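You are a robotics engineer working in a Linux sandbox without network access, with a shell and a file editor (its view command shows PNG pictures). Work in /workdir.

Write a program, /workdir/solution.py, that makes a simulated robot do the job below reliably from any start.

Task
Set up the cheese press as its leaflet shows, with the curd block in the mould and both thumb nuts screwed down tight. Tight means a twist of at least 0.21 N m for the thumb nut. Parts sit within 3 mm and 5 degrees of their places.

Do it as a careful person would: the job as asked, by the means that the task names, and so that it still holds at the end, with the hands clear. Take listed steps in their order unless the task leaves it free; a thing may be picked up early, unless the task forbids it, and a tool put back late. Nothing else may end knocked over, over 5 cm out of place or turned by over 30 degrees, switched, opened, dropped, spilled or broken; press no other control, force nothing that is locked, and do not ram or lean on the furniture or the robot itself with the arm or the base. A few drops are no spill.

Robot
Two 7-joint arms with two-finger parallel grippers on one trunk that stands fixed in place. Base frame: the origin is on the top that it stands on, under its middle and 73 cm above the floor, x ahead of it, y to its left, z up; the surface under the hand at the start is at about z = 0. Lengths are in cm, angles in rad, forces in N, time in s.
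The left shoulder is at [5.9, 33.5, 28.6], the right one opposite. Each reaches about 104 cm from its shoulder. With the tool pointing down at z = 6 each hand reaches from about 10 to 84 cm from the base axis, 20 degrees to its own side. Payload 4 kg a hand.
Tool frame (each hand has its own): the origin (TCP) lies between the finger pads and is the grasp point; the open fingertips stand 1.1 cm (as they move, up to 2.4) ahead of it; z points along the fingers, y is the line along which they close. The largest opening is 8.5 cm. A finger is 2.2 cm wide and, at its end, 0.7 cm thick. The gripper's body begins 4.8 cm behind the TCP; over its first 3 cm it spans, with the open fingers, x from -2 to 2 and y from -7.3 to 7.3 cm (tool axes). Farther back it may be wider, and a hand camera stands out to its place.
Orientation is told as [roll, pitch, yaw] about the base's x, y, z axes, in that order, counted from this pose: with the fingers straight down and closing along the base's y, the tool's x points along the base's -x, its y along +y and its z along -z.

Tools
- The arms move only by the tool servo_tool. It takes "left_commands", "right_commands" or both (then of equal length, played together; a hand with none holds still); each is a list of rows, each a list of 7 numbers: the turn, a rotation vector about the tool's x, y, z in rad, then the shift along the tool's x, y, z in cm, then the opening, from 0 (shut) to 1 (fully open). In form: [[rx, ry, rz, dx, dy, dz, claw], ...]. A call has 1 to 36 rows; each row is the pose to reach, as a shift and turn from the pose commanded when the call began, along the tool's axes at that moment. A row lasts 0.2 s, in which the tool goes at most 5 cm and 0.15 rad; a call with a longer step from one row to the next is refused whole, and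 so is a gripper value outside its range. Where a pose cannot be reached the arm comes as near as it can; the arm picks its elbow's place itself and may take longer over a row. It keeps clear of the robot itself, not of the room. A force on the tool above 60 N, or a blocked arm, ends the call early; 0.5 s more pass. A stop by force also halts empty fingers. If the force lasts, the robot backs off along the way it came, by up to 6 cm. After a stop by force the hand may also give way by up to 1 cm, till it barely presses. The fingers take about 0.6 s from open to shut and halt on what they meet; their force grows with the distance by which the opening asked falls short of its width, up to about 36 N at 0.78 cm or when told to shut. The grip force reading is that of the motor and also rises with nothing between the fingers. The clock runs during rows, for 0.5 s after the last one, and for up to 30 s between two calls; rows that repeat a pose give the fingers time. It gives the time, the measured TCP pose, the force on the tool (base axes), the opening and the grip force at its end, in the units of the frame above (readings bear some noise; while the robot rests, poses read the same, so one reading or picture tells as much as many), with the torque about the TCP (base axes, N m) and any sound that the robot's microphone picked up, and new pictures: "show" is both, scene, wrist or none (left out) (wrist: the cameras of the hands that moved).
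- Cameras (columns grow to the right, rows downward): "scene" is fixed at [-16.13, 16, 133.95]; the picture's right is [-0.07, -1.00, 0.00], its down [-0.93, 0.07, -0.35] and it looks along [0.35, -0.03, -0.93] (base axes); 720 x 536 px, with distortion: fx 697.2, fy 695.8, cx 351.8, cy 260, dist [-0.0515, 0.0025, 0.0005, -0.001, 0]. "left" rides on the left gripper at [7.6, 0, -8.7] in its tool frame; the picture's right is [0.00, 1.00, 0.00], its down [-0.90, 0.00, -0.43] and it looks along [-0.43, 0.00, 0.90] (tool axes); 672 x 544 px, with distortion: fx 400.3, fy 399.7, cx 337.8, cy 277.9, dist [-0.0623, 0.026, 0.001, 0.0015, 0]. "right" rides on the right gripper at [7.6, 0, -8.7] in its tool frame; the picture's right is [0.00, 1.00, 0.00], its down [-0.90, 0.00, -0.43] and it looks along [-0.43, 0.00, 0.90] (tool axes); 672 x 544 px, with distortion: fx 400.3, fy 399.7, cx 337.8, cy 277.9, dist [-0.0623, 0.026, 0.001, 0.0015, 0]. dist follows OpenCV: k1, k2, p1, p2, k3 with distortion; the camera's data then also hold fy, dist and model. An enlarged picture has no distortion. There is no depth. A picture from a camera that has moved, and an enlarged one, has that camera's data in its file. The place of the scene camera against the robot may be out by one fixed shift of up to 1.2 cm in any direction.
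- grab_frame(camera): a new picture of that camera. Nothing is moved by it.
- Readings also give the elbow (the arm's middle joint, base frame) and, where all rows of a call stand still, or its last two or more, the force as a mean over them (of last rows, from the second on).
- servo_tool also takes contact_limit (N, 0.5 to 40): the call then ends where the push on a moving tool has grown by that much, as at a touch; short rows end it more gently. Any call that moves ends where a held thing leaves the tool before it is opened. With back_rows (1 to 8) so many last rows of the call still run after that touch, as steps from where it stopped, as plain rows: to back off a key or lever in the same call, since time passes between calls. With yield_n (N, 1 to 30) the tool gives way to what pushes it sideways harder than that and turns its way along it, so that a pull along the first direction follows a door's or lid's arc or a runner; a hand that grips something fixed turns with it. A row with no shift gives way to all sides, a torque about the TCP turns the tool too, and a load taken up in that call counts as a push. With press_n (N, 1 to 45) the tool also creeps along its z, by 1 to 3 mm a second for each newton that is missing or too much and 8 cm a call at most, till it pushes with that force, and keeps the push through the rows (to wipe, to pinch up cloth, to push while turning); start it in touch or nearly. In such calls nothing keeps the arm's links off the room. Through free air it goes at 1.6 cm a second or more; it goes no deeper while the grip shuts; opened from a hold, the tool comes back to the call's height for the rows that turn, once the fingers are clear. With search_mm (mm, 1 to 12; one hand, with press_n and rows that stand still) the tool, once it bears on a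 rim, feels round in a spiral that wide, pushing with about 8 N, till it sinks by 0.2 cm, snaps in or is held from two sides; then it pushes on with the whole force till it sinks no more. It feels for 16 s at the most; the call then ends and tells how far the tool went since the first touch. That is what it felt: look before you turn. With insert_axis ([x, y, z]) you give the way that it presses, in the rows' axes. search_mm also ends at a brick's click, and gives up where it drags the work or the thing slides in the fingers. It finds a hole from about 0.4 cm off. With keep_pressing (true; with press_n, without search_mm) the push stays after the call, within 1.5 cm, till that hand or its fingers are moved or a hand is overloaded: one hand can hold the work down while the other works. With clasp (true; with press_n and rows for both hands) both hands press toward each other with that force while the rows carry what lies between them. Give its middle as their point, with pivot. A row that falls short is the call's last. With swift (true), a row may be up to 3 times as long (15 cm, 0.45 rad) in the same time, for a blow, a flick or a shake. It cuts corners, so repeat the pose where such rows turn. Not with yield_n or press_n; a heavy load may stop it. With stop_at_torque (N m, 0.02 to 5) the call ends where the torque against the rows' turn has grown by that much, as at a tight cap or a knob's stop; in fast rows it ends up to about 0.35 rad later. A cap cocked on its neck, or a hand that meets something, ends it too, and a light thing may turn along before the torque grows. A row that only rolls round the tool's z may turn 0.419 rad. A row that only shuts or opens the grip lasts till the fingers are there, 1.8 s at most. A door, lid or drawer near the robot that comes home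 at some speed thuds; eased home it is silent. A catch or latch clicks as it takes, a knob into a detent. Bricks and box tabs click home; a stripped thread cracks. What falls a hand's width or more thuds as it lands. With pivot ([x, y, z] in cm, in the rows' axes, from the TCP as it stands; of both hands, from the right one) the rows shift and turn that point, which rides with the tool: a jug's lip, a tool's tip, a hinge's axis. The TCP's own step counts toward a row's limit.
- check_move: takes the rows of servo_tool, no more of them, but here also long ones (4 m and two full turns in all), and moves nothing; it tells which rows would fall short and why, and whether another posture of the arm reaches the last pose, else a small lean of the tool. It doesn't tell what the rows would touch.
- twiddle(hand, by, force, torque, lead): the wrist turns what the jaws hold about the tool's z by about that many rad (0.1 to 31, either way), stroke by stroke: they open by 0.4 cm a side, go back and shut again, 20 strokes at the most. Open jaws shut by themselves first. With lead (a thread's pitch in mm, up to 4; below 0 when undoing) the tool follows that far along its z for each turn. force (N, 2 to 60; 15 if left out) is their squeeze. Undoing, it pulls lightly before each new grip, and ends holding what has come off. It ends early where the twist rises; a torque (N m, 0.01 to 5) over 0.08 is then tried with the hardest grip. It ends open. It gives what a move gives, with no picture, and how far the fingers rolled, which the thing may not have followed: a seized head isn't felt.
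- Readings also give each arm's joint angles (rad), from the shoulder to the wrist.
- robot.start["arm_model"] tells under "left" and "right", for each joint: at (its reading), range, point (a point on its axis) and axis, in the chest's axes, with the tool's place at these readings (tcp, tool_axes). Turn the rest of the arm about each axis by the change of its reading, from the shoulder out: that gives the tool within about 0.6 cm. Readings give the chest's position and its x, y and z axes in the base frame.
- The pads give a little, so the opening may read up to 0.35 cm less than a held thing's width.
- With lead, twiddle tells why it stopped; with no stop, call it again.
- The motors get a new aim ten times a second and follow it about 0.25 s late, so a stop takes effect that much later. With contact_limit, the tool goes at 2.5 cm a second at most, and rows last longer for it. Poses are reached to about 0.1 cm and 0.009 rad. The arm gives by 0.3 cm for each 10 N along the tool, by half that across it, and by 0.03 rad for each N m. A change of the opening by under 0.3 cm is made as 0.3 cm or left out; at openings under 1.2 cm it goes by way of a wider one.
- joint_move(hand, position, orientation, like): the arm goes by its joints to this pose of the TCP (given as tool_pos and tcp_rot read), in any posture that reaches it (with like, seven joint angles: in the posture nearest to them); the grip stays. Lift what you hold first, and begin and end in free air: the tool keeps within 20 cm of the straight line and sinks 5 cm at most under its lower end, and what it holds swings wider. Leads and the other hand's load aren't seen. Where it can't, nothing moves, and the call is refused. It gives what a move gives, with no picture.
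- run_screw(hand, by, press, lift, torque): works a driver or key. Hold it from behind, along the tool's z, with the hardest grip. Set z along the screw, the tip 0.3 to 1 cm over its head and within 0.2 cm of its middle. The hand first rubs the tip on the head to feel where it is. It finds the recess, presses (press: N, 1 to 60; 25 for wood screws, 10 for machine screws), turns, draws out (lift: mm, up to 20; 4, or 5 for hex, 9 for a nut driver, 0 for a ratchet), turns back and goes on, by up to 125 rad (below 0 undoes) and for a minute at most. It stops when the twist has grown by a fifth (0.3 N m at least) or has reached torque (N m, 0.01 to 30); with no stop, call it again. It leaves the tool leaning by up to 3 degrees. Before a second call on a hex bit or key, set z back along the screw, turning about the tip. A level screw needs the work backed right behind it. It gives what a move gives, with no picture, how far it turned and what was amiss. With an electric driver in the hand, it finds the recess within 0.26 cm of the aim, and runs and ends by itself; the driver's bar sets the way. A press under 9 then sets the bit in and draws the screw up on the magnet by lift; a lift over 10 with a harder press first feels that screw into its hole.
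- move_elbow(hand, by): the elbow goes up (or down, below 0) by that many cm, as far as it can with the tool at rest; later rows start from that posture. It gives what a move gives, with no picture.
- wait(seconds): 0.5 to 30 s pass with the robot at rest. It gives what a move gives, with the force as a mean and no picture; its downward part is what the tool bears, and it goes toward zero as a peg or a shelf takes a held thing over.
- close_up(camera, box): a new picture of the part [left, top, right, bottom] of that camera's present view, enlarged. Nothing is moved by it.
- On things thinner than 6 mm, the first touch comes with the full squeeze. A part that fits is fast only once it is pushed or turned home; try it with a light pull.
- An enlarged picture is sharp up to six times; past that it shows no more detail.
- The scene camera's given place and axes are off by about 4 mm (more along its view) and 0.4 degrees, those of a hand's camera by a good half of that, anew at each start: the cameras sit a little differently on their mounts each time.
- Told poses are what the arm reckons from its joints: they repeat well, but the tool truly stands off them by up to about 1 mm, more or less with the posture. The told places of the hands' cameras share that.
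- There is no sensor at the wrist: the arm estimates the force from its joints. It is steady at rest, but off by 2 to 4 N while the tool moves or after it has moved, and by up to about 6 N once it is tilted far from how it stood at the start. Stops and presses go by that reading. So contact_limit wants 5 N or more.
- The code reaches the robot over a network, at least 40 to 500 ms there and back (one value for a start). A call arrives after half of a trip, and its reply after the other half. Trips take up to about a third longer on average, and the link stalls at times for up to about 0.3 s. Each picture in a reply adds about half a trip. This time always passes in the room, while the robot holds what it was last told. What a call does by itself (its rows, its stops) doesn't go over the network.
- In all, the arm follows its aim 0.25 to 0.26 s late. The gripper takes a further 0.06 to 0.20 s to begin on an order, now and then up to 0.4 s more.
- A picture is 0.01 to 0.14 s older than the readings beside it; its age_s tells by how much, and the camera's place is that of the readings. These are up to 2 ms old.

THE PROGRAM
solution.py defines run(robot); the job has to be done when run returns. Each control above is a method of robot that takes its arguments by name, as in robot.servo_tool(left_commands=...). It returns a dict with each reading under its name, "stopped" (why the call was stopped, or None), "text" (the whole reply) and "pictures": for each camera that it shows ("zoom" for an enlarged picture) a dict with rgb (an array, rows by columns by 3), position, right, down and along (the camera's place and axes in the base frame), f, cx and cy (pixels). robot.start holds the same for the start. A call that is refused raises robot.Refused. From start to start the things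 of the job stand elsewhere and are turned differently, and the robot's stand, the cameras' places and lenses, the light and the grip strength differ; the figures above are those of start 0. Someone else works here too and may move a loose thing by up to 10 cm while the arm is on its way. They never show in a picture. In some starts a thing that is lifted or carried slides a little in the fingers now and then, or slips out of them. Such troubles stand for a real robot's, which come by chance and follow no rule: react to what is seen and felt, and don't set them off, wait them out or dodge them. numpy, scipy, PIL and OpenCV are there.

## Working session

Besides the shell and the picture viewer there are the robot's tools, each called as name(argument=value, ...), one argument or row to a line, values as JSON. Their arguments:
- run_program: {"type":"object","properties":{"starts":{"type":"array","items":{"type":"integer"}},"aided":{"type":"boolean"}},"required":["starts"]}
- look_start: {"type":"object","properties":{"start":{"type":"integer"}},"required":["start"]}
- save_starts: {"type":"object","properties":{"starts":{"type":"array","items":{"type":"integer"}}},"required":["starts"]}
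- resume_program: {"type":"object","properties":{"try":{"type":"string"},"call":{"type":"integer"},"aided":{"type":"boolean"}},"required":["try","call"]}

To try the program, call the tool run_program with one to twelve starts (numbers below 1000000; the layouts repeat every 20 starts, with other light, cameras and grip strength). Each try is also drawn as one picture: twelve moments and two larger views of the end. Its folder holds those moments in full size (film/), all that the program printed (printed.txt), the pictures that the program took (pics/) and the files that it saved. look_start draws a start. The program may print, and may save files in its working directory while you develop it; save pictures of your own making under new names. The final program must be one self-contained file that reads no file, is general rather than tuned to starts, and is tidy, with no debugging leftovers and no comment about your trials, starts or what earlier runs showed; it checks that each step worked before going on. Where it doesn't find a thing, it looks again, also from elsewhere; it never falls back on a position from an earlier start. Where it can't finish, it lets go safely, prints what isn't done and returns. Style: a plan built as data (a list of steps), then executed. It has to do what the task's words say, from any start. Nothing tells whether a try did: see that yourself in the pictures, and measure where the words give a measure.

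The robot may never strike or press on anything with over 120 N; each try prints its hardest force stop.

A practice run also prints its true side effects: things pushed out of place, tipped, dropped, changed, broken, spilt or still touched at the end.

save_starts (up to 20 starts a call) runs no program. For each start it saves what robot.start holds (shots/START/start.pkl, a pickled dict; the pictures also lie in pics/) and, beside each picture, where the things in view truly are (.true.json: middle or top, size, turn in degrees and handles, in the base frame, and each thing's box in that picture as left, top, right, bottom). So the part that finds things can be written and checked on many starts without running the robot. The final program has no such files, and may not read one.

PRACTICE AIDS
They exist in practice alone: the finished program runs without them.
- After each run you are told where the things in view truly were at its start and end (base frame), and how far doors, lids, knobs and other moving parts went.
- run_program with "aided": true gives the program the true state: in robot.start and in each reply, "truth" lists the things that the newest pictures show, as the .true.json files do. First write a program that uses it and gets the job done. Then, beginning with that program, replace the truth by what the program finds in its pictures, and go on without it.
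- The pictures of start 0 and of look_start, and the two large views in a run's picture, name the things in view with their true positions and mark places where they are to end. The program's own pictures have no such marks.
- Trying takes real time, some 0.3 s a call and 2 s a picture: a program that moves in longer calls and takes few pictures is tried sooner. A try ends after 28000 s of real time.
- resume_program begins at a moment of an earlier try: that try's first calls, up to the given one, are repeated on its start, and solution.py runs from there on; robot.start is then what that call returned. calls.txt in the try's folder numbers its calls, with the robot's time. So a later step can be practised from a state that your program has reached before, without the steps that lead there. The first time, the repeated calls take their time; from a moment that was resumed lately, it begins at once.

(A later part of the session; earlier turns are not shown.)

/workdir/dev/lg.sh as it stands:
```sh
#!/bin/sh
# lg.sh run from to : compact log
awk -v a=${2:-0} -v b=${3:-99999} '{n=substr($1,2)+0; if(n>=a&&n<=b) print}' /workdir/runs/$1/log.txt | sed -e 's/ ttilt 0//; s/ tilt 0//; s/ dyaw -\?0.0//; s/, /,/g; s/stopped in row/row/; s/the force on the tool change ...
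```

run_program(
  starts=[76,77,78,79,80,81,82,83,84,85,86,87],
  aided=true,
)

```text
start 76: the program ran to its end; ended at 1837 s after 548 calls; force stops 0; side effects: none; picture: runs/043_start76/film.png
truly, at the start (base frame, cm): whey dish middle [44.5, 44.0, 1.9], turned -90.0 degrees; draining stand middle [31.3, 47.2, 2.2], turned 172.0 degrees; cheese mould middle [45.5, 8.5, 3.8], turned -90.0 degrees; curd block middle [48.7, -1.5, 3.0], turned -18.0 degrees; mould lid middle [36.5, 8.5, 2.4], turned -90.0 degrees; pressing block middle [38.4, -4.7, 3.0], turned 43.0 degrees; cross bar middle [25.5, 24.0, 3.0], turned -90.0 degrees; spacer collar middle [30.7, 29.8, 1.6], turned 14.0 degrees; spacer collar middle [17.7, 2.8, 0.6], turned -26.0 degrees; thumb nut middle [30.1, 3.1, 1.8], turned -138.0 degrees; thumb nut middle [23.6, -9.9, 1.2], turned -46.0 degrees; cheese press base middle [40.5, 24.0, 10.3], turned -90.0 degrees; blue work board middle [37.0, 24.0, 1.1], turned -90.0 degrees; teal t-shirt middle [38.8, -21.0, 3.2], its own corners (two of the hem, then the upper outer ends) [[30.9, -21.5, 0.1], [38.1, -20.7, 0.1], [43.7, -30.9, 0.1], [33.3, -13.4, 0.1]], the middle of its top edge [47.2, -23.3, 0.5], 20% lying open; lid middle [66.5, 66.0, 16.7], turned -90.0 degrees; cheese press leaflet middle [64.5, 24.0, 13.3], turned -90.0 degrees
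truly, at the end (base frame, cm): whey dish middle [40.5, 23.9, 4.8], turned -102.0 degrees; draining stand middle [40.4, 24.0, 5.5], turned 112.0 degrees; cheese mould middle [40.5, 24.0, 7.6], turned -104.0 degrees; mould lid middle [40.5, 24.0, 10.2], turned -76.0 degrees; pressing block middle [40.6, 24.0, 12.4], turned 72.0 degrees; cross bar middle [40.4, 24.0, 15.2], turned -90.0 degrees; spacer collar middle [40.3, 16.8, 16.7], turned 37.0 degrees; spacer collar middle [40.4, 31.2, 16.6], turned 175.0 degrees; thumb nut middle [40.5, 31.2, 17.9], turned 17.0 degrees; thumb nut middle [40.4, 16.8, 18.0], turned -76.0 degrees; teal t-shirt middle [38.8, -21.0, 3.2], its own corners (two of the hem, then the upper outer ends) [[30.9, -21.5, 0.1], [38.1, -20.7, 0.1], [43.7, -30.9, 0.1], [33.3, -13.4, 0.1]], the middle of its top edge [47.2, -23.3, 0.5], 20% lying open; red napkin middle [36.5, 74.8, 1.7], its own corners [[34.4, 85.2, 0.1], [27.1, 73.6, 0.5], [35.6, 60.4, 2.6], [46.7, 80.4, 0.1]], 35% lying open; lid middle [66.5, 66.0, 16.7], turned -90.0 degrees
whey dish between the pins of the base: the left hand was stopped: stopped in row 12 (left hand): the held thing left the tool; the commanded pose is now the measured one
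collar onto a rod: the left hand was stopped: stopped in row 8 (left hand): the held thing left the tool; the commanded pose is now the measured one
thumb nut onto a rod: the thumb nut does not go in
The cheese press is set up and both thumb nuts are tight.

start 77: the program ran to its end; ended at 1585 s after 397 calls; force stops 0; side effects: none; picture: runs/043_start77/film.png
truly, at the start (base frame, cm): whey dish middle [44.5, 44.0, 1.9], turned -90.0 degrees; draining stand middle [26.8, 45.8, 2.2], turned 132.0 degrees; cheese mould middle [48.0, 6.5, 3.8], turned 104.0 degrees; curd block middle [47.5, -3.7, 3.0], turned 25.0 degrees; mould lid middle [36.5, 8.5, 2.4], turned -90.0 degrees; pressing block middle [39.9, -4.2, 3.0], turned -146.0 degrees; cross bar middle [25.5, 24.0, 3.0], turned -90.0 degrees; spacer collar middle [30.3, 16.2, 1.6], turned 160.0 degrees; spacer collar middle [29.5, 3.5, 1.6], turned -90.0 degrees; thumb nut middle [24.2, 4.0, 1.8], turned -90.0 degrees; thumb nut middle [24.6, -6.9, 1.8], turned 56.0 degrees; lid middle [66.5, 66.0, 16.7], turned -90.0 degrees; cheese press base middle [40.5, 24.0, 10.3], turned -90.0 degrees; teal t-shirt middle [38.8, -21.1, 3.2], its own corners (two of the hem, then the upper outer ends) [[30.9, -21.5, 0.1], [38.1, -20.7, 0.1], [43.7, -30.9, 0.1], [33.3, -13.4, 0.1]], the middle of its top edge [47.2, -23.3, 0.5], 20% lying open; glass storage jar middle [66.5, 66.0, 8.2], turned -90.0 degrees; blue work board middle [37.0, 24.0, 1.1], turned -90.0 degrees
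truly, at the end (base frame, cm): whey dish middle [40.6, 24.0, 4.8], turned -136.0 degrees; draining stand middle [40.5, 24.0, 5.5], turned 43.0 degrees; cheese mould middle [40.6, 24.0, 7.6], turned 88.0 degrees; mould lid middle [40.5, 23.9, 10.2], turned -15.0 degrees; pressing block middle [40.4, 24.0, 12.4], turned -72.0 degrees; cross bar middle [40.5, 24.0, 15.2], turned -91.0 degrees; spacer collar middle [40.4, 16.8, 16.7], turned -107.0 degrees; spacer collar middle [40.5, 31.2, 16.6], turned -46.0 degrees; thumb nut middle [40.5, 16.8, 18.0], turned -67.0 degrees; thumb nut middle [40.5, 31.2, 17.9], turned -148.0 degrees; teal t-shirt middle [38.8, -21.1, 3.2], its own corners (two of the hem, then the upper outer ends) [[30.9, -21.5, 0.1], [38.1, -20.7, 0.1], [43.7, -30.9, 0.1], [33.3, -13.4, 0.1]], the middle of its top edge [47.2, -23.3, 0.5], 20% lying open; red napkin middle [36.5, 74.8, 1.7], its own corners [[34.4, 85.2, 0.1], [27.2, 73.5, 0.5], [35.6, 60.4, 2.6], [46.7, 80.4, 0.1]], 35% lying open; lid middle [66.5, 66.0, 16.7], turned -90.0 degrees
curd block into the mould: the curd block is not between the fingers
The cheese press is set up and both thumb nuts are tight.

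start 78: the program ran to its end; ended at 1340 s after 391 calls; force stops 0; side effects: none; picture: runs/043_start78/film.png
truly, at the start (base frame, cm): whey dish middle [47.3, 38.8, 1.9], turned 78.0 degrees; draining stand middle [30.5, 46.8, 2.2], turned -5.0 degrees; cheese mould middle [47.9, 3.8, 3.8], turned -69.0 degrees; curd block middle [53.0, -13.5, 3.0], turned -4.0 degrees; mould lid middle [37.1, 0.4, 2.4], turned -54.0 degrees; pressing block middle [46.2, -11.0, 3.0], turned -105.0 degrees; cross bar middle [25.5, 19.0, 3.0], turned -90.0 degrees; spacer collar middle [26.1, 6.1, 1.6], turned 35.0 degrees; spacer collar middle [29.5, -1.5, 1.6], turned -90.0 degrees; thumb nut middle [24.2, -1.0, 1.8], turned -90.0 degrees; thumb nut middle [19.3, -16.9, 0.8], turned 121.0 degrees; cheese press base middle [40.5, 19.0, 10.3], turned -90.0 degrees; cheese press leaflet middle [64.9, 18.7, 13.3], turned -91.0 degrees; blue work board middle [37.0, 19.0, 1.1], turned -90.0 degrees; teal t-shirt middle [38.8, -26.1, 3.2], its own corners (two of the hem, then the upper outer ends) [[30.9, -26.5, 0.1], [38.1, -25.7, 0.1], [43.7, -35.9, 0.1], [33.3, -18.4, 0.1]], the middle of its top edge [47.2, -28.3, 0.5], 20% lying open; lid middle [66.5, -23.0, 16.7], turned -90.0 degrees
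truly, at the end (base frame, cm): whey dish middle [40.5, 18.9, 4.8], turned 32.0 degrees; draining stand middle [40.5, 18.9, 5.5], turned -65.0 degrees; cheese mould middle [40.5, 18.9, 7.6], turned -68.0 degrees; mould lid middle [40.4, 19.0, 10.2], turned -85.0 degrees; pressing block middle [40.4, 19.1, 12.4], turned -77.0 degrees; cross bar middle [40.5, 19.0, 15.2], turned -90.0 degrees; spacer collar middle [40.4, 11.8, 16.7], turned 22.0 degrees; spacer collar middle [40.4, 26.2, 16.6], turned -46.0 degrees; thumb nut middle [40.5, 11.8, 18.0], turned -60.0 degrees; thumb nut middle [40.5, 26.2, 17.9], turned -148.0 degrees; teal t-shirt middle [38.8, -26.1, 3.2], its own corners (two of the hem, then the upper outer ends) [[30.9, -26.5, 0.1], [38.1, -25.7, 0.1], [43.7, -35.9, 0.1], [33.3, -18.4, 0.1]], the middle of its top edge [47.2, -28.3, 0.5], 20% lying open; red napkin middle [36.5, 69.8, 1.7], its own corners [[34.4, 80.2, 0.1], [27.2, 68.5, 0.5], [35.6, 55.4, 2.6], [46.7, 75.4, 0.1]], 35% lying open; lid middle [66.5, -23.0, 16.7], turned -90.0 degrees
whey dish between the pins of the base: the fingers met something on their way to the whey dish
The cheese press is set up and both thumb nuts are tight.

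start 79: the program ran to its end; ended at 1376 s after 380 calls; force stops 0; side effects: none; picture: runs/043_start79/film.png
truly, at the start (base frame, cm): whey dish middle [43.5, 21.7, 1.9], turned -57.0 degrees; draining stand middle [22.4, 22.9, 2.2], turned 149.0 degrees; cheese mould middle [48.6, -11.3, 3.8], turned -96.0 degrees; curd block middle [47.6, -22.6, 3.0], turned -74.0 degrees; mould lid middle [36.5, -11.5, 2.4], turned -90.0 degrees; pressing block middle [39.0, -22.4, 3.0], turned -36.0 degrees; cross bar middle [25.5, 4.0, 3.0], turned -90.0 degrees; spacer collar middle [21.3, -9.5, 1.6], turned -14.0 degrees; spacer collar middle [31.6, -17.8, 1.6], turned 168.0 degrees; cheese press base middle [40.5, 4.0, 10.3], turned -90.0 degrees; lid middle [66.5, -38.0, 16.7], turned -90.0 degrees; cheese press leaflet middle [64.5, 4.0, 13.3], turned -90.0 degrees; blue work board middle [37.0, 4.0, 1.1], turned -90.0 degrees; teal t-shirt middle [38.8, -41.0, 3.2], its own corners (two of the hem, then the upper outer ends) [[30.9, -41.5, 0.1], [38.1, -40.7, 0.1], [43.7, -50.9, 0.1], [33.3, -33.4, 0.1]], the middle of its top edge [47.2, -43.3, 0.5], 20% lying open; glass storage jar middle [66.5, -38.0, 8.2], turned -90.0 degrees; lid middle [66.5, -53.0, 16.7], turned -90.0 degrees
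truly, at the end (base frame, cm): whey dish middle [40.5, 4.0, 4.8], turned -17.0 degrees; draining stand middle [40.6, 4.0, 5.5], turned 119.0 degrees; cheese mould middle [40.5, 4.0, 7.6], turned -81.0 degrees; mould lid middle [40.5, 4.0, 10.2], turned -60.0 degrees; pressing block middle [40.5, 4.1, 12.4], turned -7.0 degrees; cross bar middle [40.5, 4.1, 15.2], turned -91.0 degrees; spacer collar middle [40.4, -3.2, 16.7], turned 21.0 degrees; spacer collar middle [40.5, 11.3, 16.6], turned -68.0 degrees; thumb nut middle [40.5, -3.2, 18.0], turned 127.0 degrees; thumb nut middle [40.5, 11.2, 17.9], turned -110.0 degrees; teal t-shirt middle [38.8, -41.0, 3.2], its own corners (two of the hem, then the upper outer ends) [[30.9, -41.5, 0.1], [38.1, -40.7, 0.1], [43.7, -50.9, 0.1], [33.3, -33.4, 0.1]], the middle of its top edge [47.2, -43.3, 0.5], 20% lying open; red napkin middle [36.5, 54.8, 1.7], its own corners [[34.4, 65.2, 0.1], [27.1, 53.6, 0.5], [35.6, 40.4, 2.6], [46.7, 60.4, 0.1]], 35% lying open; lid middle [66.5, -38.0, 16.7], turned -90.0 degrees; lid middle [66.5, -53.0, 16.7], turned -90.0 degrees
whey dish between the pins of the base: the whey dish is not between the fingers
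The cheese press is set up and both thumb nuts are tight.

start 80: the program ran to its end; ended at 1441 s after 398 calls; force stops 0; side effects: none; picture: runs/043_start80/film.png
truly, at the start (base frame, cm): whey dish middle [46.8, 36.3, 1.9], turned 77.0 degrees; draining stand middle [25.3, 31.6, 2.2], turned 148.0 degrees; cheese mould middle [45.5, -1.5, 3.8], turned -90.0 degrees; curd block middle [40.2, -13.9, 3.0], turned -169.0 degrees; mould lid middle [36.5, -1.5, 2.4], turned -90.0 degrees; pressing block middle [57.5, -15.8, 1.9], turned -104.0 degrees; cross bar middle [25.5, 14.0, 3.0], turned -90.0 degrees; spacer collar middle [13.6, -1.0, 0.6], turned 30.0 degrees; spacer collar middle [29.5, -6.5, 1.6], turned -90.0 degrees; thumb nut middle [17.3, -6.8, 0.8], turned 125.0 degrees; thumb nut middle [18.9, -13.8, 0.8], turned 46.0 degrees; cheese press leaflet middle [64.5, 14.0, 13.3], turned -90.0 degrees; lid middle [66.5, -28.0, 16.7], turned -90.0 degrees; cheese press base middle [40.5, 14.0, 10.3], turned -90.0 degrees; teal t-shirt middle [38.8, -31.0, 3.2], its own corners (two of the hem, then the upper outer ends) [[30.9, -31.5, 0.1], [38.1, -30.7, 0.1], [43.7, -40.9, 0.1], [33.3, -23.4, 0.1]], the middle of its top edge [47.2, -33.3, 0.5], 20% lying open; lid middle [66.5, 56.0, 16.7], turned -90.0 degrees
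truly, at the end (base frame, cm): whey dish middle [40.4, 14.0, 4.8], turned 32.0 degrees; draining stand middle [40.6, 14.1, 5.5], turned 28.0 degrees; cheese mould middle [40.6, 14.1, 7.6], turned -75.0 degrees; mould lid middle [40.5, 14.0, 10.2], turned -75.0 degrees; pressing block middle [40.4, 14.0, 12.4], turned -34.0 degrees; cross bar middle [40.5, 14.0, 15.2], turned -90.0 degrees; spacer collar middle [40.4, 6.8, 16.7], turned 120.0 degrees; spacer collar middle [40.4, 21.3, 16.6], turned -37.0 degrees; thumb nut middle [40.5, 21.3, 17.9], turned -118.0 degrees; thumb nut middle [40.5, 6.9, 18.0], turned 15.0 degrees; teal t-shirt middle [38.8, -31.0, 3.2], its own corners (two of the hem, then the upper outer ends) [[30.9, -31.5, 0.1], [38.1, -30.7, 0.1], [43.7, -40.9, 0.1], [33.3, -23.4, 0.1]], the middle of its top edge [47.2, -33.3, 0.5], 20% lying open; red napkin middle [36.5, 64.8, 1.7], its own corners [[34.4, 75.2, 0.1], [27.1, 63.6, 0.5], [35.6, 50.4, 2.6], [46.7, 70.4, 0.1]], 35% lying open; lid middle [66.5, 56.0, 16.7], turned -90.0 degrees; lid middle [66.5, -43.0, 16.7], turned -90.0 degrees; lid middle [66.5, 71.0, 16.7], turned -90.0 degrees
The cheese press is set up and both thumb nuts are tight.

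start 81: the program ran to its end; ended at 1452 s after 396 calls; force stops 0; side effects: none; picture: runs/043_start81/film.png
truly, at the start (base frame, cm): whey dish middle [36.2, 45.7, 1.9], turned -80.0 degrees; draining stand middle [22.6, 44.5, 2.2], turned 66.0 degrees; cheese mould middle [47.9, 7.9, 3.8], turned -56.0 degrees; curd block middle [42.4, -2.8, 3.0], turned -170.0 degrees; mould lid middle [36.5, 8.5, 2.4], turned -90.0 degrees; pressing block middle [34.2, -5.6, 3.0], turned 6.0 degrees; cross bar middle [25.5, 24.0, 3.0], turned -90.0 degrees; spacer collar middle [30.2, 35.3, 1.6], turned -77.0 degrees; spacer collar middle [29.5, 3.5, 1.6], turned -90.0 degrees; thumb nut middle [20.9, 3.3, 1.8], turned -40.0 degrees; thumb nut middle [19.5, -7.3, 0.9], turned 107.0 degrees; lid middle [66.5, 66.0, 16.7], turned -90.0 degrees; glass storage jar middle [66.5, 66.0, 8.2], turned -90.0 degrees; lid middle [66.5, 81.0, 16.7], turned -90.0 degrees; teal t-shirt middle [38.8, -21.0, 3.2], its own corners (two of the hem, then the upper outer ends) [[30.9, -21.5, 0.1], [38.1, -20.7, 0.1], [43.7, -30.9, 0.1], [33.3, -13.4, 0.1]], the middle of its top edge [47.2, -23.3, 0.5], 20% lying open; lid middle [66.5, -18.0, 16.7], turned -90.0 degrees
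truly, at the end (base frame, cm): whey dish middle [40.5, 24.1, 4.8], turned -112.0 degrees; draining stand middle [40.5, 24.0, 5.5], turned -23.0 degrees; cheese mould middle [40.5, 24.1, 7.6], turned -57.0 degrees; mould lid middle [40.5, 24.0, 10.2], turned -120.0 degrees; pressing block middle [40.5, 24.0, 12.4], turned 35.0 degrees; cross bar middle [40.5, 24.0, 15.2], turned -90.0 degrees; spacer collar middle [40.4, 16.8, 16.7], turned -132.0 degrees; spacer collar middle [40.4, 31.3, 16.6], turned -46.0 degrees; thumb nut middle [40.5, 31.2, 17.9], turned 159.0 degrees; thumb nut middle [40.5, 16.8, 18.0], turned -90.0 degrees; teal t-shirt middle [38.8, -21.0, 3.2], its own corners (two of the hem, then the upper outer ends) [[30.9, -21.5, 0.1], [38.1, -20.7, 0.1], [43.7, -30.9, 0.1], [33.3, -13.4, 0.1]], the middle of its top edge [47.2, -23.3, 0.5], 20% lying open; red napkin middle [36.5, 74.8, 1.7], its own corners [[34.4, 85.2, 0.1], [27.1, 73.6, 0.5], [35.6, 60.4, 2.6], [46.7, 80.4, 0.1]], 35% lying open; lid middle [66.5, 66.0, 16.7], turned -90.0 degrees
whey dish between the pins of the base: the whey dish is not between the fingers
The cheese press is set up and both thumb nuts are tight.

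start 82: the program ran to its end; ended at 1948 s after 609 calls; force stops 0; side effects: none; picture: runs/043_start82/film.png
truly, at the start (base frame, cm): whey dish middle [45.6, 36.3, 1.9], turned 5.0 degrees; draining stand middle [25.4, 32.4, 2.2], turned 150.0 degrees; cheese mould middle [49.6, -0.6, 3.8], turned -164.0 degrees; curd block middle [44.0, -15.9, 3.0], turned 88.0 degrees; mould lid middle [36.5, -1.5, 2.4], turned -90.0 degrees; pressing block middle [32.8, -11.9, 3.0], turned 116.0 degrees; cross bar middle [25.5, 14.0, 3.0], turned -90.0 degrees; spacer collar middle [30.7, -6.9, 1.6], turned 178.0 degrees; thumb nut middle [24.2, -6.0, 1.8], turned -90.0 degrees; lid middle [66.5, -28.0, 16.7], turned -90.0 degrees; cheese press leaflet middle [64.5, 14.0, 13.3], turned -90.0 degrees; teal t-shirt middle [38.8, -31.1, 3.2], its own corners (two of the hem, then the upper outer ends) [[30.9, -31.5, 0.1], [38.1, -30.7, 0.1], [43.7, -40.9, 0.1], [33.3, -23.4, 0.1]], the middle of its top edge [47.2, -33.3, 0.5], 20% lying open; cheese press base middle [40.5, 14.0, 10.3], turned -90.0 degrees; glass storage jar middle [66.5, -28.0, 8.2], turned -90.0 degrees; blue work board middle [37.0, 14.0, 1.1], turned -90.0 degrees; lid middle [66.5, 56.0, 16.7], turned -90.0 degrees
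truly, at the end (base frame, cm): whey dish middle [40.7, 13.9, 4.8], turned -11.0 degrees; draining stand middle [40.6, 13.9, 5.5], turned 43.0 degrees; cheese mould middle [40.5, 14.0, 7.6], turned -149.0 degrees; mould lid middle [40.5, 14.1, 10.2], turned -60.0 degrees; pressing block middle [40.6, 14.1, 12.4], turned 116.0 degrees; cross bar middle [40.5, 14.0, 15.2], turned -91.0 degrees; spacer collar middle [40.5, 21.3, 16.6], turned -129.0 degrees; spacer collar middle [40.4, 6.8, 16.7], turned -148.0 degrees; thumb nut middle [40.5, 6.8, 18.0], turned -8.0 degrees; thumb nut middle [40.5, 21.2, 17.9], turned -14.0 degrees; teal t-shirt middle [38.8, -31.1, 3.2], its own corners (two of the hem, then the upper outer ends) [[30.9, -31.5, 0.1], [38.1, -30.7, 0.1], [43.7, -40.9, 0.1], [33.3, -23.4, 0.1]], the middle of its top edge [47.2, -33.3, 0.5], 20% lying open; red napkin middle [36.5, 64.8, 1.7], its own corners [[34.4, 75.2, 0.1], [27.2, 63.5, 0.5], [35.6, 50.4, 2.6], [46.7, 70.4, 0.1]], 35% lying open; lid middle [66.5, -43.0, 16.7], turned -90.0 degrees; lid middle [66.5, -28.0, 16.7], turned -90.0 degrees
whey dish between the pins of the base: the left hand was stopped: stopped in row 12 (left hand): the held thing left the tool; the commanded pose is now the measured one
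whey dish between the pins of the base: the whey dish is not where it was
whey dish between the pins of the base: the fingers met something on their way to the whey dish
whey dish between the pins of the base: the whey dish was not gripped well
whey dish between the pins of the base: the fingers met something on their way to the whey dish
draining stand into the dish: the draining stand is not between the fingers
thumb nut onto a rod: the left hand was stopped: stopped in row 5 (left hand): the held thing left the tool; the commanded pose is now the measured one
The cheese press is set up and both thumb nuts are tight.

start 83: the program ran to its end; ended at 1386 s after 391 calls; force stops 0; side effects: none; picture: runs/043_start83/film.png
truly, at the start (base frame, cm): whey dish middle [44.5, 34.0, 1.9], turned -90.0 degrees; draining stand middle [27.5, 34.8, 2.2], turned -7.0 degrees; cheese mould middle [48.9, -2.6, 3.8], turned -27.0 degrees; curd block middle [36.1, -14.0, 3.0], turned 166.0 degrees; mould lid middle [37.4, -4.7, 2.4], turned 8.0 degrees; pressing block middle [53.2, -14.9, 3.0], turned -166.0 degrees; cross bar middle [25.5, 14.0, 3.0], turned -90.0 degrees; spacer collar middle [14.2, 5.8, 0.6], turned -81.0 degrees; spacer collar middle [13.1, -6.6, 0.6], turned -115.0 degrees; thumb nut middle [25.0, -7.4, 1.8], turned 93.0 degrees; thumb nut middle [17.3, -20.1, 0.8], turned -107.0 degrees; lid middle [66.5, -28.0, 16.7], turned -90.0 degrees; cheese press base middle [40.5, 14.0, 10.3], turned -90.0 degrees; teal t-shirt middle [38.8, -31.1, 3.2], its own corners (two of the hem, then the upper outer ends) [[30.9, -31.5, 0.1], [38.1, -30.7, 0.1], [43.7, -40.9, 0.1], [33.3, -23.4, 0.1]], the middle of its top edge [47.2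, -33.3, 0.5], 20% lying open; blue work board middle [37.0, 14.0, 1.1], turned -90.0 degrees; glass storage jar middle [66.5, -28.0, 8.2], turned -90.0 degrees
truly, at the end (base frame, cm): whey dish middle [40.6, 14.0, 4.8], turned -91.0 degrees; draining stand middle [40.5, 13.9, 5.5], turned -68.0 degrees; cheese mould middle [40.6, 14.0, 7.6], turned -27.0 degrees; mould lid middle [40.6, 14.0, 10.2], turned 8.0 degrees; pressing block middle [40.5, 13.9, 12.4], turned -150.0 degrees; cross bar middle [40.4, 13.9, 15.2], turned -90.0 degrees; spacer collar middle [40.5, 6.9, 16.7], turned -97.0 degrees; thumb nut middle [40.5, 21.2, 17.9], turned -91.0 degrees; thumb nut middle [40.5, 6.8, 18.0], turned 163.0 degrees; teal t-shirt middle [38.8, -31.1, 3.2], its own corners (two of the hem, then the upper outer ends) [[30.9, -31.5, 0.1], [38.1, -30.7, 0.1], [43.7, -40.9, 0.1], [33.3, -23.4, 0.1]], the middle of its top edge [47.2, -33.3, 0.5], 20% lying open; red napkin middle [36.5, 64.8, 1.7], its own corners [[34.4, 75.2, 0.1], [27.2, 63.5, 0.5], [35.6, 50.4, 2.6], [46.7, 70.4, 0.1]], 35% lying open; lid middle [66.5, 56.0, 16.7], turned -90.0 degrees; lid middle [66.5, -28.0, 16.7], turned -90.0 degrees; lid middle [66.5, 71.0, 16.7], turned -90.0 degrees
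The cheese press is set up and both thumb nuts are tight.

start 84: the program ran to its end; ended at 1467 s after 393 calls; force stops 0; side effects: none; picture: runs/043_start84/film.png
truly, at the start (base frame, cm): whey dish middle [39.5, 29.0, 1.9], turned -90.0 degrees; draining stand middle [23.1, 34.8, 2.2], turned 168.0 degrees; cheese mould middle [42.3, -9.5, 3.8], turned -147.0 degrees; curd block middle [39.1, -18.2, 3.0], turned -166.0 degrees; mould lid middle [31.5, -6.5, 2.4], turned -90.0 degrees; pressing block middle [29.6, -14.3, 3.0], turned 104.0 degrees; cross bar middle [20.5, 9.0, 3.0], turned -90.0 degrees; spacer collar middle [25.1, -8.8, 1.6], turned 171.0 degrees; spacer collar middle [19.1, -10.7, 1.6], turned -57.0 degrees; thumb nut middle [12.5, -11.7, 0.8], turned 102.0 degrees; thumb nut middle [14.7, -17.2, 1.0], turned 22.0 degrees; lid middle [61.5, -33.0, 16.7], turned -90.0 degrees; cheese press leaflet middle [59.5, 9.0, 13.3], turned -90.0 degrees; glass storage jar middle [61.5, -33.0, 8.2], turned -90.0 degrees; cheese press base middle [35.5, 9.0, 10.3], turned -90.0 degrees; lid middle [61.5, -48.0, 16.7], turned -90.0 degrees
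truly, at the end (base frame, cm): whey dish middle [35.5, 8.9, 4.8], turned -74.0 degrees; draining stand middle [35.5, 8.9, 5.5], turned 33.0 degrees; cheese mould middle [35.5, 9.1, 7.6], turned -132.0 degrees; mould lid middle [35.5, 9.0, 10.2], turned -44.0 degrees; pressing block middle [35.5, 9.0, 12.4], turned -135.0 degrees; cross bar middle [35.5, 9.0, 15.2], turned -90.0 degrees; spacer collar middle [35.4, 1.8, 16.7], turned -173.0 degrees; spacer collar middle [35.5, 16.2, 16.6], turned -8.0 degrees; thumb nut middle [35.5, 16.2, 17.9], turned -147.0 degrees; thumb nut middle [35.5, 1.8, 18.0], turned 154.0 degrees; teal t-shirt middle [33.8, -36.0, 3.2], its own corners (two of the hem, then the upper outer ends) [[25.9, -36.5, 0.1], [33.1, -35.7, 0.1], [38.7, -45.9, 0.1], [28.3, -28.4, 0.1]], the middle of its top edge [42.2, -38.3, 0.5], 20% lying open; red napkin middle [31.5, 59.8, 1.7], its own corners [[29.4, 70.2, 0.1], [22.1, 58.6, 0.5], [30.6, 45.4, 2.6], [41.7, 65.4, 0.1]], 35% lying open; lid middle [61.5, -33.0, 16.7], turned -90.0 degrees; lid middle [61.5, 51.0, 16.7], turned -90.0 degrees; lid middle [61.5, 66.0, 16.7], turned -90.0 degrees; glass storage jar middle [61.5, -33.0, 8.2], turned -90.0 degrees
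The cheese press is set up and both thumb nuts are tight.

start 85: the program ran to its end; ended at 1477 s after 415 calls; force stops 0; side effects: none; picture: runs/043_start85/film.png
truly, at the start (base frame, cm): whey dish middle [39.5, 29.0, 1.9], turned -90.0 degrees; draining stand middle [21.9, 31.0, 2.2], turned -90.0 degrees; cheese mould middle [40.5, -6.5, 3.8], turned -90.0 degrees; curd block middle [36.2, -17.6, 3.0], turned 123.0 degrees; mould lid middle [31.5, -6.5, 2.4], turned -90.0 degrees; pressing block middle [52.6, -15.6, 1.9], turned 95.0 degrees; cross bar middle [20.5, 9.0, 3.0], turned -90.0 degrees; spacer collar middle [22.6, -6.1, 1.6], turned 162.0 degrees; spacer collar middle [24.5, -11.5, 1.6], turned -90.0 degrees; thumb nut middle [11.8, -11.3, 0.8], turned 7.0 degrees; thumb nut middle [14.2, -21.1, 0.9], turned -6.0 degrees; lid middle [61.5, -33.0, 16.7], turned -90.0 degrees; cheese press leaflet middle [59.5, 9.0, 13.3], turned -90.0 degrees; cheese press base middle [35.5, 9.0, 10.3], turned -90.0 degrees; blue work board middle [32.0, 9.0, 1.1], turned -90.0 degrees; glass storage jar middle [61.5, -33.0, 8.2], turned -90.0 degrees
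truly, at the end (base frame, cm): whey dish middle [35.5, 9.0, 4.8], turned -90.0 degrees; draining stand middle [35.5, 9.0, 5.5], turned -121.0 degrees; cheese mould middle [35.4, 9.0, 7.6], turned -95.0 degrees; mould lid middle [35.5, 9.0, 10.2], turned -60.0 degrees; pressing block middle [35.5, 9.0, 12.4], turned 101.0 degrees; cross bar middle [35.5, 8.9, 15.2], turned -91.0 degrees; spacer collar middle [35.4, 1.8, 16.7], turned -70.0 degrees; thumb nut middle [35.5, 1.8, 18.0], turned 53.0 degrees; thumb nut middle [35.5, 16.2, 17.9], turned 66.0 degrees; teal t-shirt middle [33.8, -36.0, 3.2], its own corners (two of the hem, then the upper outer ends) [[25.9, -36.5, 0.1], [33.1, -35.7, 0.1], [38.7, -45.9, 0.1], [28.3, -28.4, 0.1]], the middle of its top edge [42.2, -38.3, 0.5], 20% lying open; red napkin middle [31.5, 59.8, 1.7], its own corners [[29.4, 70.2, 0.1], [22.1, 58.6, 0.5], [30.6, 45.4, 2.6], [41.7, 65.4, 0.1]], 35% lying open; lid middle [61.5, -33.0, 16.7], turned -90.0 degrees; lid middle [61.5, 51.0, 16.7], turned -90.0 degrees; lid middle [61.5, 66.0, 16.7], turned -90.0 degrees; lid middle [61.5, -48.0, 16.7], turned -90.0 degrees; glass storage jar middle [61.5, -33.0, 8.2], turned -90.0 degrees
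The cheese press is set up and both thumb nuts are tight.

start 86: the program ran to its end; ended at 1402 s after 377 calls; force stops 0; side effects: none; picture: runs/043_start86/film.png
truly, at the start (base frame, cm): whey dish middle [46.7, 41.9, 1.9], turned 1.0 degrees; draining stand middle [29.8, 53.3, 2.2], turned 29.0 degrees; cheese mould middle [44.4, 6.3, 3.8], turned -170.0 degrees; curd block middle [51.2, -4.7, 3.0], turned 17.0 degrees; mould lid middle [36.5, 8.5, 2.4], turned -90.0 degrees; pressing block middle [40.4, -1.5, 3.0], turned 134.0 degrees; cross bar middle [25.5, 24.0, 3.0], turned -90.0 degrees; spacer collar middle [23.8, 10.4, 1.6], turned 25.0 degrees; spacer collar middle [29.5, 3.5, 1.6], turned -90.0 degrees; thumb nut middle [24.2, 4.0, 1.8], turned -90.0 degrees; thumb nut middle [16.7, 2.1, 0.8], turned -138.0 degrees; teal t-shirt middle [38.8, -21.1, 3.2], its own corners (two of the hem, then the upper outer ends) [[30.9, -21.5, 0.1], [38.1, -20.7, 0.1], [43.7, -30.9, 0.1], [33.3, -13.4, 0.1]], the middle of its top edge [47.2, -23.3, 0.5], 20% lying open; lid middle [66.5, -18.0, 16.7], turned -90.0 degrees; lid middle [66.5, 66.0, 16.7], turned -90.0 degrees; cheese press base middle [40.5, 24.0, 10.3], turned -90.0 degrees; blue work board middle [37.0, 24.0, 1.1], turned -90.0 degrees
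truly, at the end (base frame, cm): whey dish middle [40.5, 23.8, 4.8], turned -74.0 degrees; draining stand middle [40.5, 23.9, 5.5], turned -92.0 degrees; cheese mould middle [40.6, 24.0, 7.6], turned -170.0 degrees; mould lid middle [40.5, 24.0, 10.2], turned -75.0 degrees; pressing block middle [40.5, 24.0, 12.4], turned 148.0 degrees; cross bar middle [40.5, 24.0, 15.2], turned -90.0 degrees; spacer collar middle [40.4, 16.8, 16.7], turned -63.0 degrees; spacer collar middle [40.5, 31.2, 16.6], turned -46.0 degrees; thumb nut middle [40.5, 31.2, 17.9], turned 105.0 degrees; thumb nut middle [40.5, 16.8, 18.0], turned -62.0 degrees; teal t-shirt middle [38.8, -21.1, 3.2], its own corners (two of the hem, then the upper outer ends) [[30.9, -21.5, 0.1], [38.1, -20.7, 0.1], [43.7, -30.9, 0.1], [33.3, -13.4, 0.1]], the middle of its top edge [47.2, -23.3, 0.5], 20% lying open; red napkin middle [36.5, 74.8, 1.7], its own corners [[34.4, 85.2, 0.1], [27.2, 73.5, 0.5], [35.6, 60.4, 2.6], [46.7, 80.4, 0.1]], 35% lying open; lid middle [66.5, 66.0, 16.7], turned -90.0 degrees
The cheese press is set up and both thumb nuts are tight.

start 87: the program ran to its end; ended at 1414 s after 395 calls; force stops 0; side effects: none; picture: runs/043_start87/film.png
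truly, at the start (base frame, cm): whey dish middle [47.7, 29.6, 1.9], turned -10.0 degrees; draining stand middle [28.5, 33.0, 2.2], turned -108.0 degrees; cheese mould middle [45.5, -6.5, 3.8], turned -90.0 degrees; curd block middle [34.6, -19.6, 3.0], turned -12.0 degrees; mould lid middle [36.5, -6.5, 2.4], turned -90.0 degrees; pressing block middle [56.8, -20.4, 1.9], turned 78.0 degrees; cross bar middle [25.5, 9.0, 3.0], turned -90.0 degrees; spacer collar middle [31.3, -5.5, 1.6], turned -94.0 degrees; spacer collar middle [29.5, -11.5, 1.6], turned -90.0 degrees; thumb nut middle [24.2, -11.0, 1.8], turned -90.0 degrees; thumb nut middle [17.4, -17.9, 0.8], turned -117.0 degrees; cheese press leaflet middle [64.5, 9.0, 13.3], turned -90.0 degrees; lid middle [66.5, -33.0, 16.7], turned -90.0 degrees; cheese press base middle [40.5, 9.0, 10.3], turned -90.0 degrees; teal t-shirt middle [38.8, -36.0, 3.2], its own corners (two of the hem, then the upper outer ends) [[30.9, -36.5, 0.1], [38.1, -35.7, 0.1], [43.7, -45.9, 0.1], [33.3, -28.4, 0.1]], the middle of its top edge [47.2, -38.3, 0.5], 20% lying open; lid middle [66.5, 51.0, 16.7], turned -90.0 degrees
truly, at the end (base frame, cm): whey dish middle [40.5, 9.0, 4.8], turned -41.0 degrees; draining stand middle [40.6, 9.0, 5.5], turned 146.0 degrees; cheese mould middle [40.6, 9.0, 7.6], turned -75.0 degrees; mould lid middle [40.6, 9.0, 10.2], turned -59.0 degrees; pressing block middle [40.6, 8.9, 12.4], turned 169.0 degrees; cross bar middle [40.4, 9.1, 15.2], turned -90.0 degrees; spacer collar middle [40.5, 1.8, 16.7], turned -61.0 degrees; spacer collar middle [40.4, 16.2, 16.6], turned -75.0 degrees; thumb nut middle [40.5, 16.2, 17.9], turned 78.0 degrees; thumb nut middle [40.5, 1.8, 18.0],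 turned -133.0 degrees; teal t-shirt middle [38.8, -36.0, 3.2], its own corners (two of the hem, then the upper outer ends) [[30.9, -36.5, 0.1], [38.1, -35.7, 0.1], [43.7, -45.9, 0.1], [33.3, -28.4, 0.1]], the middle of its top edge [47.2, -38.3, 0.5], 20% lying open; red napkin middle [36.5, 59.8, 1.7], its own corners [[34.4, 70.2, 0.1], [27.1, 58.6, 0.5], [35.6, 45.4, 2.6], [46.7, 65.4, 0.1]], 35% lying open; lid middle [66.5, -33.0, 16.7], turned -90.0 degrees; lid middle [66.5, 51.0, 16.7], turned -90.0 degrees; lid middle [66.5, 66.0, 16.7], turned -90.0 degrees; lid middle [66.5, -48.0, 16.7], turned -90.0 degrees
The cheese press is set up and both thumb nuts are tight.
```

```bash
cd /workdir; dev/lg.sh 043_start82 40 260 190 | grep -v "on press\|BASE again\|found again\|  base "; echo; dev/lg.sh 043_start78 40 75 190 | grep -v "on press\|BASE again\|found again\|  base "
```

```text
[45 t145]  take True w 0.41 17.8 0.64/436/0.06 j3 -0.548
[46 t149]   STOP servo_tool row 12 (left hand): the held thing left the tool; the commanded pose is now the F [0.9,0.5,0.3]
[48 t152]  hand freed
[68 t197]   follow True whey dish at [43.8,26.0,1.9] err [-0.1,-0.14,-1.9] ttilt 23 0.16/1442/0.18 0.16/1442/0.18 +9
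[68 t197] CHOOSE whey dish left cost 1.0 yaw 90>90 lean 0>0 to [40.5,14.0,4.0] direct
[74 t221]   follow False whey dish at [43.8,26.0,1.9] err [-0.1,-0.14,-1.9] ttilt 23 0.30/243/0.26 0.30/243/0.26 +8
[74 t221] TROUBLE in take the whey dish is not where it was 
[75 t224]  hand freed
[93 t263]   follow True whey dish at [43.8,26.0,1.9] err [-0.07,-0.11,-1.9] ttilt 23 0.45/859/0.09 0.45/859/0.09 +9
[93 t263] CHOOSE whey dish left cost 1.0 yaw 120>90 lean 0>0 to [40.5,14.0,4.0] direct
[96 t273]   follow True whey dish at [43.9,26.3,1.9] err [-0.04,0.2,-1.9] ttilt 23 0.34/261/0.32 0.34/261/0.32 +9
[98 t278]   STOP servo_tool row 13 (left hand): F [0.4,0.8,2.9]
[99 t280]   STOP servo_tool row 4 (left hand): F [-0.7,2.1,4.1]
[99 t280] TROUBLE in take the fingers met something on their way to the whey dish 
[100 t282]  hand freed
[118 t322]   follow True whey dish at [43.9,26.1,3.7] tilt 23 err [-0.09,0.06,-0.09] ttilt 24 0.40/865/0.35 0.40/865/0.35 +13
[118 t322] CHOOSE whey dish left cost 0.8 yaw 105>90 lean 23>0 to [40.5,14.0,4.0] direct
[120 t330]   follow True whey dish at [43.9,26.1,1.9] err [-0.14,0.06,-1.91] ttilt 24 0.52/384/0.28 0.52/384/0.28 +17
[120 t330]  take False w 2.27 0.0  j3 -0.59
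[120 t330] CHOOSE whey dish left cost 1.0 yaw 150>90 lean 0>0 to [40.5,14.0,4.0] direct
[123 t340]   follow True whey dish at [43.8,26.1,1.9] err [-0.15,0.09,-1.9] ttilt 24 0.42/285/0.14 0.42/285/0.14 +25
[128 t350] TROUBLE in take the whey dish was not gripped well 0.45/296/0.12
[130 t354]  hand freed
[148 t393]   follow True whey dish at [43.5,25.9,1.9] err [-0.04,-0.11,-1.9] ttilt 24 0.39/1304/0.27 0.39/1304/0.27 +9
[148 t393] CHOOSE whey dish left cost 1.2 yaw -90>-90 lean 0>0 to [40.5,14.0,4.0] direct
[151 t407]   follow True whey dish at [43.4,25.7,1.9] err [-0.12,-0.27,-1.9] ttilt 24 0.44/319/0.27 0.44/319/0.27 +17
[153 t412]   STOP servo_tool row 6 (left hand): F [-0.6,0.4,3.4]
[154 t413]   STOP servo_tool row 4 (left hand): F [-0.4,1.8,3.8]
[154 t413] TROUBLE in take the fingers met something on their way to the whey dish 
[155 t415]  hand freed
[173 t451]   follow True whey dish at [43.5,25.9,3.7] tilt 22 err [0.03,-0.06,-0.08] ttilt 24 0.42/849/0.07 0.42/849/0.07 +13
[173 t451] CHOOSE whey dish left cost 0.8 yaw 105>90 lean 22>0 to [40.6,14.0,4.0] direct
[176 t461]   follow True whey dish at [43.5,25.9,3.7] tilt 22 err [0.04,-0.06,-0.09] ttilt 24 0.67/383/0.04 0.67/383/0.04 +9
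[182 t471]  take True w 0.27 16.5 0.50/440/0.01 j3 -0.183
[185 t477]   load whey dish at [40.7,14.0,8.5] err [-0.03,0.03,-0.24] ttilt 7 0.32/397/0.21 0.35/395/0.31 0.45/385/0.30
[188 t484]   lower left 0.01 F [0.5,-0.4,-0.7]
[191 t488]   seated True whey dish at [40.7,13.9,4.9] err [0.04,0.03,-0.01] 0.74/340/0.17
[191 t488]  confirm whey dish at [40.7,13.9,4.9] err [0.04,0.03,-0.01] off [0.16,-0.07,-0.0]
[191 t488] CHOOSE draining stand right cost 3.0 yaw -105>150 lean 0>0 to [40.7,14.0,4.4] direct
[196 t506]   follow True draining stand at [25.4,32.4,2.2] err [0.0,-0.04,0.0] 0.72/369/0.08 0.74/850/0.02 +8
[200 t513] TROUBLE in take the draining stand is not between the fingers 0.19/566/0.05
[201 t515]  hand freed
[224 t572]   follow True draining stand at [31.9,29.8,2.2] err [0.05,0.03,-0.0] 0.17/972/0.10 0.17(0.06)/972/0.10 +5
[224 t572] CHOOSE draining stand right cost 2.9 yaw -120>135 lean 0>0 to [40.6,14.0,4.4] direct
[230 t594]   follow True draining stand at [31.8,29.8,2.2] err [0.04,0.0,-0.0] 0.76/371/0.06 0.77/1069/0.03 +2
[236 t603]  take True w 7.29 20.6 0.68/567/0.04 j3 -0.656
[239 t612]   load draining stand at [40.7,14.0,11.0] err [-0.04,-0.01,0.01] 0.59/512/0.17 0.60/514/0.35 0.40/506/0.51
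[242 t620]   lower left -0.01 F [-0.5,-1.1,0.6]
[245 t624]   seated True whey dish at [40.6,13.9,4.9] err [-0.06,0.03,-0.01] 0.58/311/0.01
[245 t624]   seated True draining stand at [40.5,13.9,5.6] err [-0.06,0.03,-0.0] 0.70/306/0.05
[245 t624]  confirm draining stand at [40.5,13.9,5.6] err [-0.06,0.03,-0.0] off [0.0,-0.05,0.0]
[245 t624] CHOOSE mould right cost 0.2 yaw -150>-135 lean 0>0 to [40.5,14.0,5.0] direct
[248 t631]   follow True mould at [49.6,-0.6,3.8] err [-0.02,0.0,-0.01] 0.91/214/0.06 0.79/700/0.03 +2
[254 t643]  take True w 6.13 20.4 0.80/123/0.07 +2 j3 -0.639
[257 t649]   load mould at [40.5,14.0,13.6] err [-0.02,0.04,-0.11] 0.72/276/0.06 0.42/279/0.22 0.37/283/0.07
[260 t659]   lower left -0.04 F [0.5,-0.3,1.4]

[40 t133]   STOP servo_tool row 4 (left hand): F [-0.3,1.0,2.9]
[40 t133] TROUBLE in take the fingers met something on their way to the whey dish 
[41 t135]  hand freed
[59 t172]   follow True whey dish at [45.1,43.4,1.9] err [0.02,-0.17,-0.01] 0.05/1109/0.29 0.05(0.03)/1109/0.29 +25
[59 t172] CHOOSE whey dish left cost 1.0 yaw 135>90 lean 0>0 to [40.5,18.9,4.0] direct
[62 t184]   follow True whey dish at [45.1,43.5,1.9] err [0.03,-0.13,-0.01] 0.58/373/0.13 0.58/373/0.13 +33
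[68 t195]  take True w 0.29 27.0 0.67/429/0.14 j3 -0.356
[71 t202]   load whey dish at [40.6,18.9,9.7] err [0.07,-0.02,-0.01] ttilt 1 0.61/390/0.16 0.65/390/0.32 0.35/378/0.29
[74 t209]   lower left 0.04 F [0.6,1.7,-0.3]
```

```bash
cd /workdir && python dev/rep.py 043 | cut -c1-400 | sed 's/| tw.*//'; dev/lg.sh 043_start76 300 450 170 | grep -v "on press\|BASE again\|found again\|  base \|STOP"
```

```text
043_start76 544 t1823 | 281:replan-thumb 297:blocked-thumb(0.69) 305:blocked-thumb(1.48) 312:blocked-thumb(0.71) 320:blocked-thumb(0.69) 328:blocked-thumb(1.45) 336:blocked-thumb(1.55) 344:blocked-thumb(1.13) 
043_start77 394 t1575 | 99:!curd:take curd block is not between fingers 
043_start78 388 t1332 | 40:!whey:take fingers met something on their way to whey dish  
043_start79 376 t1365 | 44:!whey:take whey dish is not between fingers 
043_start80 395 t1432 | 131:relay-pressing 151:lost-thumb nut 183:blocked-cross(0.36) 
043_start81 393 t1443 | 43:!whey:take whey dish is not between fingers 
043_start82 606 t1938 | 74:lost-whey dish 74:!whey:take whey dish is not where it was  99:!whey:take fingers met something on their way to whey dish  120:replan-whey 128:!whey:take whey dish was not gripped well 154:!whey:take fingers met something on their way to whey dish  200:!draining:take draining stand is not between fingers 410:relay-thumb 
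043_start83 388 t1378 | 204:blocked-collar(3.10) 
043_start84 390 t1458 |  
043_start85 412 t1468 | 129:relay-pressing 181:blocked-cross(1.14) 273:blocked-thumb(1.35) 
043_start86 374 t1392 |  
043_start87 391 t1403 | 129:relay-pressing 
[301 t791]   load thumb nut at [40.6,16.7,24.3] err [0.1,-0.07,-0.1] ttilt 18 0.61/96/0.10 0.56/94/0.08 0.34/91/0.05
[305 t800]   lower left 1.48 F [0.0,0.5,1.5]
[309 t805]   load thumb nut at [40.5,16.7,24.3] err [0.1,-0.09,-0.08] ttilt 17 0.60/99/0.09 0.53/93/0.08 0.37/92/0.04
[312 t814]   lower left 0.71 F [1.2,0.6,0.7]
[316 t819]   load thumb nut at [40.5,16.8,24.4] err [0.05,-0.13,-0.11] ttilt 18 0.58/99/0.08 0.54/94/0.09 0.37/92/0.04
[320 t830]   lower left 0.69 F [3.0,-3.4,-0.5]
[324 t835]   load thumb nut at [40.6,16.7,24.3] err [0.06,-0.1,-0.08] ttilt 17 0.60/97/0.09 0.55/93/0.10 0.38/93/0.04
[328 t844]   lower left 1.45 F [0.8,0.2,2.6]
[332 t849]   load thumb nut at [40.5,16.7,24.2] err [0.07,-0.12,-0.17] ttilt 17 0.56/97/0.11 0.52/93/0.08 0.29/90/0.05
[336 t858]   lower left 1.55 F [0.7,0.3,1.1]
[340 t862]   load thumb nut at [40.4,16.7,24.3] err [0.02,-0.14,-0.1] ttilt 17 0.58/99/0.08 0.56/95/0.09 0.38/93/0.05
[344 t872]   lower left 1.13 F [1.0,-0.6,1.0]
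[352 t895]  hand freed
[375 t956]   follow True thumb nut at [43.3,-3.9,1.7] err [0.02,-0.05,-0.05] 0.65/234/0.36 0.65/234/0.36 +53
[375 t956] CHOOSE thumb nut left cost 1.0 yaw 135>150 lean 0>0 to [40.4,16.8,18.1] direct
[381 t985]   follow True thumb nut at [43.3,-3.8,1.7] err [0.04,-0.05,-0.05] 0.72/84/0.04 0.68/270/0.02 +5
[387 t995]  take True w 3.09 28.8 0.86/119/0.04 j3 -0.634
[390 t1001]   load thumb nut at [40.4,16.8,24.4] err [0.1,-0.02,0.03] ttilt 1 0.82/76/0.03 0.35/88/0.30 0.33/93/0.06
[393 t1010]   lower left 0.05 F [1.3,0.6,0.0]
[396 t1014]   seated True thumb nut at [40.5,16.8,18.8] err [0.06,-0.05,-0.01] 0.86/71/0.01
[396 t1014]  confirm thumb nut at [40.5,16.8,18.8] err [0.06,-0.05,-0.01] off [-0.01,0.0,-0.0]
[396 t1014] CHOOSE thumb nut left cost 1.3 yaw 135>165 lean 0>0 to [40.5,31.1,18.1] direct
[399 t1022]   follow True thumb nut at [30.1,3.1,1.7] err [0.01,-0.03,-0.06] 0.69/84/0.02 0.69/84/0.02 +30
[405 t1033]  take True w 3.21 28.9 0.82/119/0.03 j3 -0.628
[408 t1040]   load thumb nut at [40.5,31.1,24.3] err [0.05,-0.01,-0.0] ttilt 1 0.81/80/0.03 0.74/80/0.43 0.32/97/0.06
[411 t1049]   lower left 0.03 F [0.7,-1.4,0.6]
[414 t1053]   seated True thumb nut at [40.5,31.1,18.8] err [0.02,-0.05,-0.0] 0.86/72/0.02
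[414 t1053]  confirm thumb nut at [40.5,31.1,18.8] err [0.02,-0.05,-0.0] off [0.02,-0.01,0.0]
[420 t1064]  reach left thumb nut at [40.4,16.7,18.8] err [0.03,-0.05,-0.01] 0.83/76/0.05
[421 t1115]  twist 13.0 0.22 False 13.003
[432 t1145]  reach left thumb nut at [40.5,16.7,18.5] err [0.06,-0.11,0.04] 0.76/74/0.03
[433 t1196]  twist 13.0 0.22 False 13.003
[443 t1222]  reach left thumb nut at [40.4,16.7,18.3] err [0.05,-0.08,0.08] 0.78/74/0.03
[444 t1258]  twist 8.7 0.22 False 8.674
```

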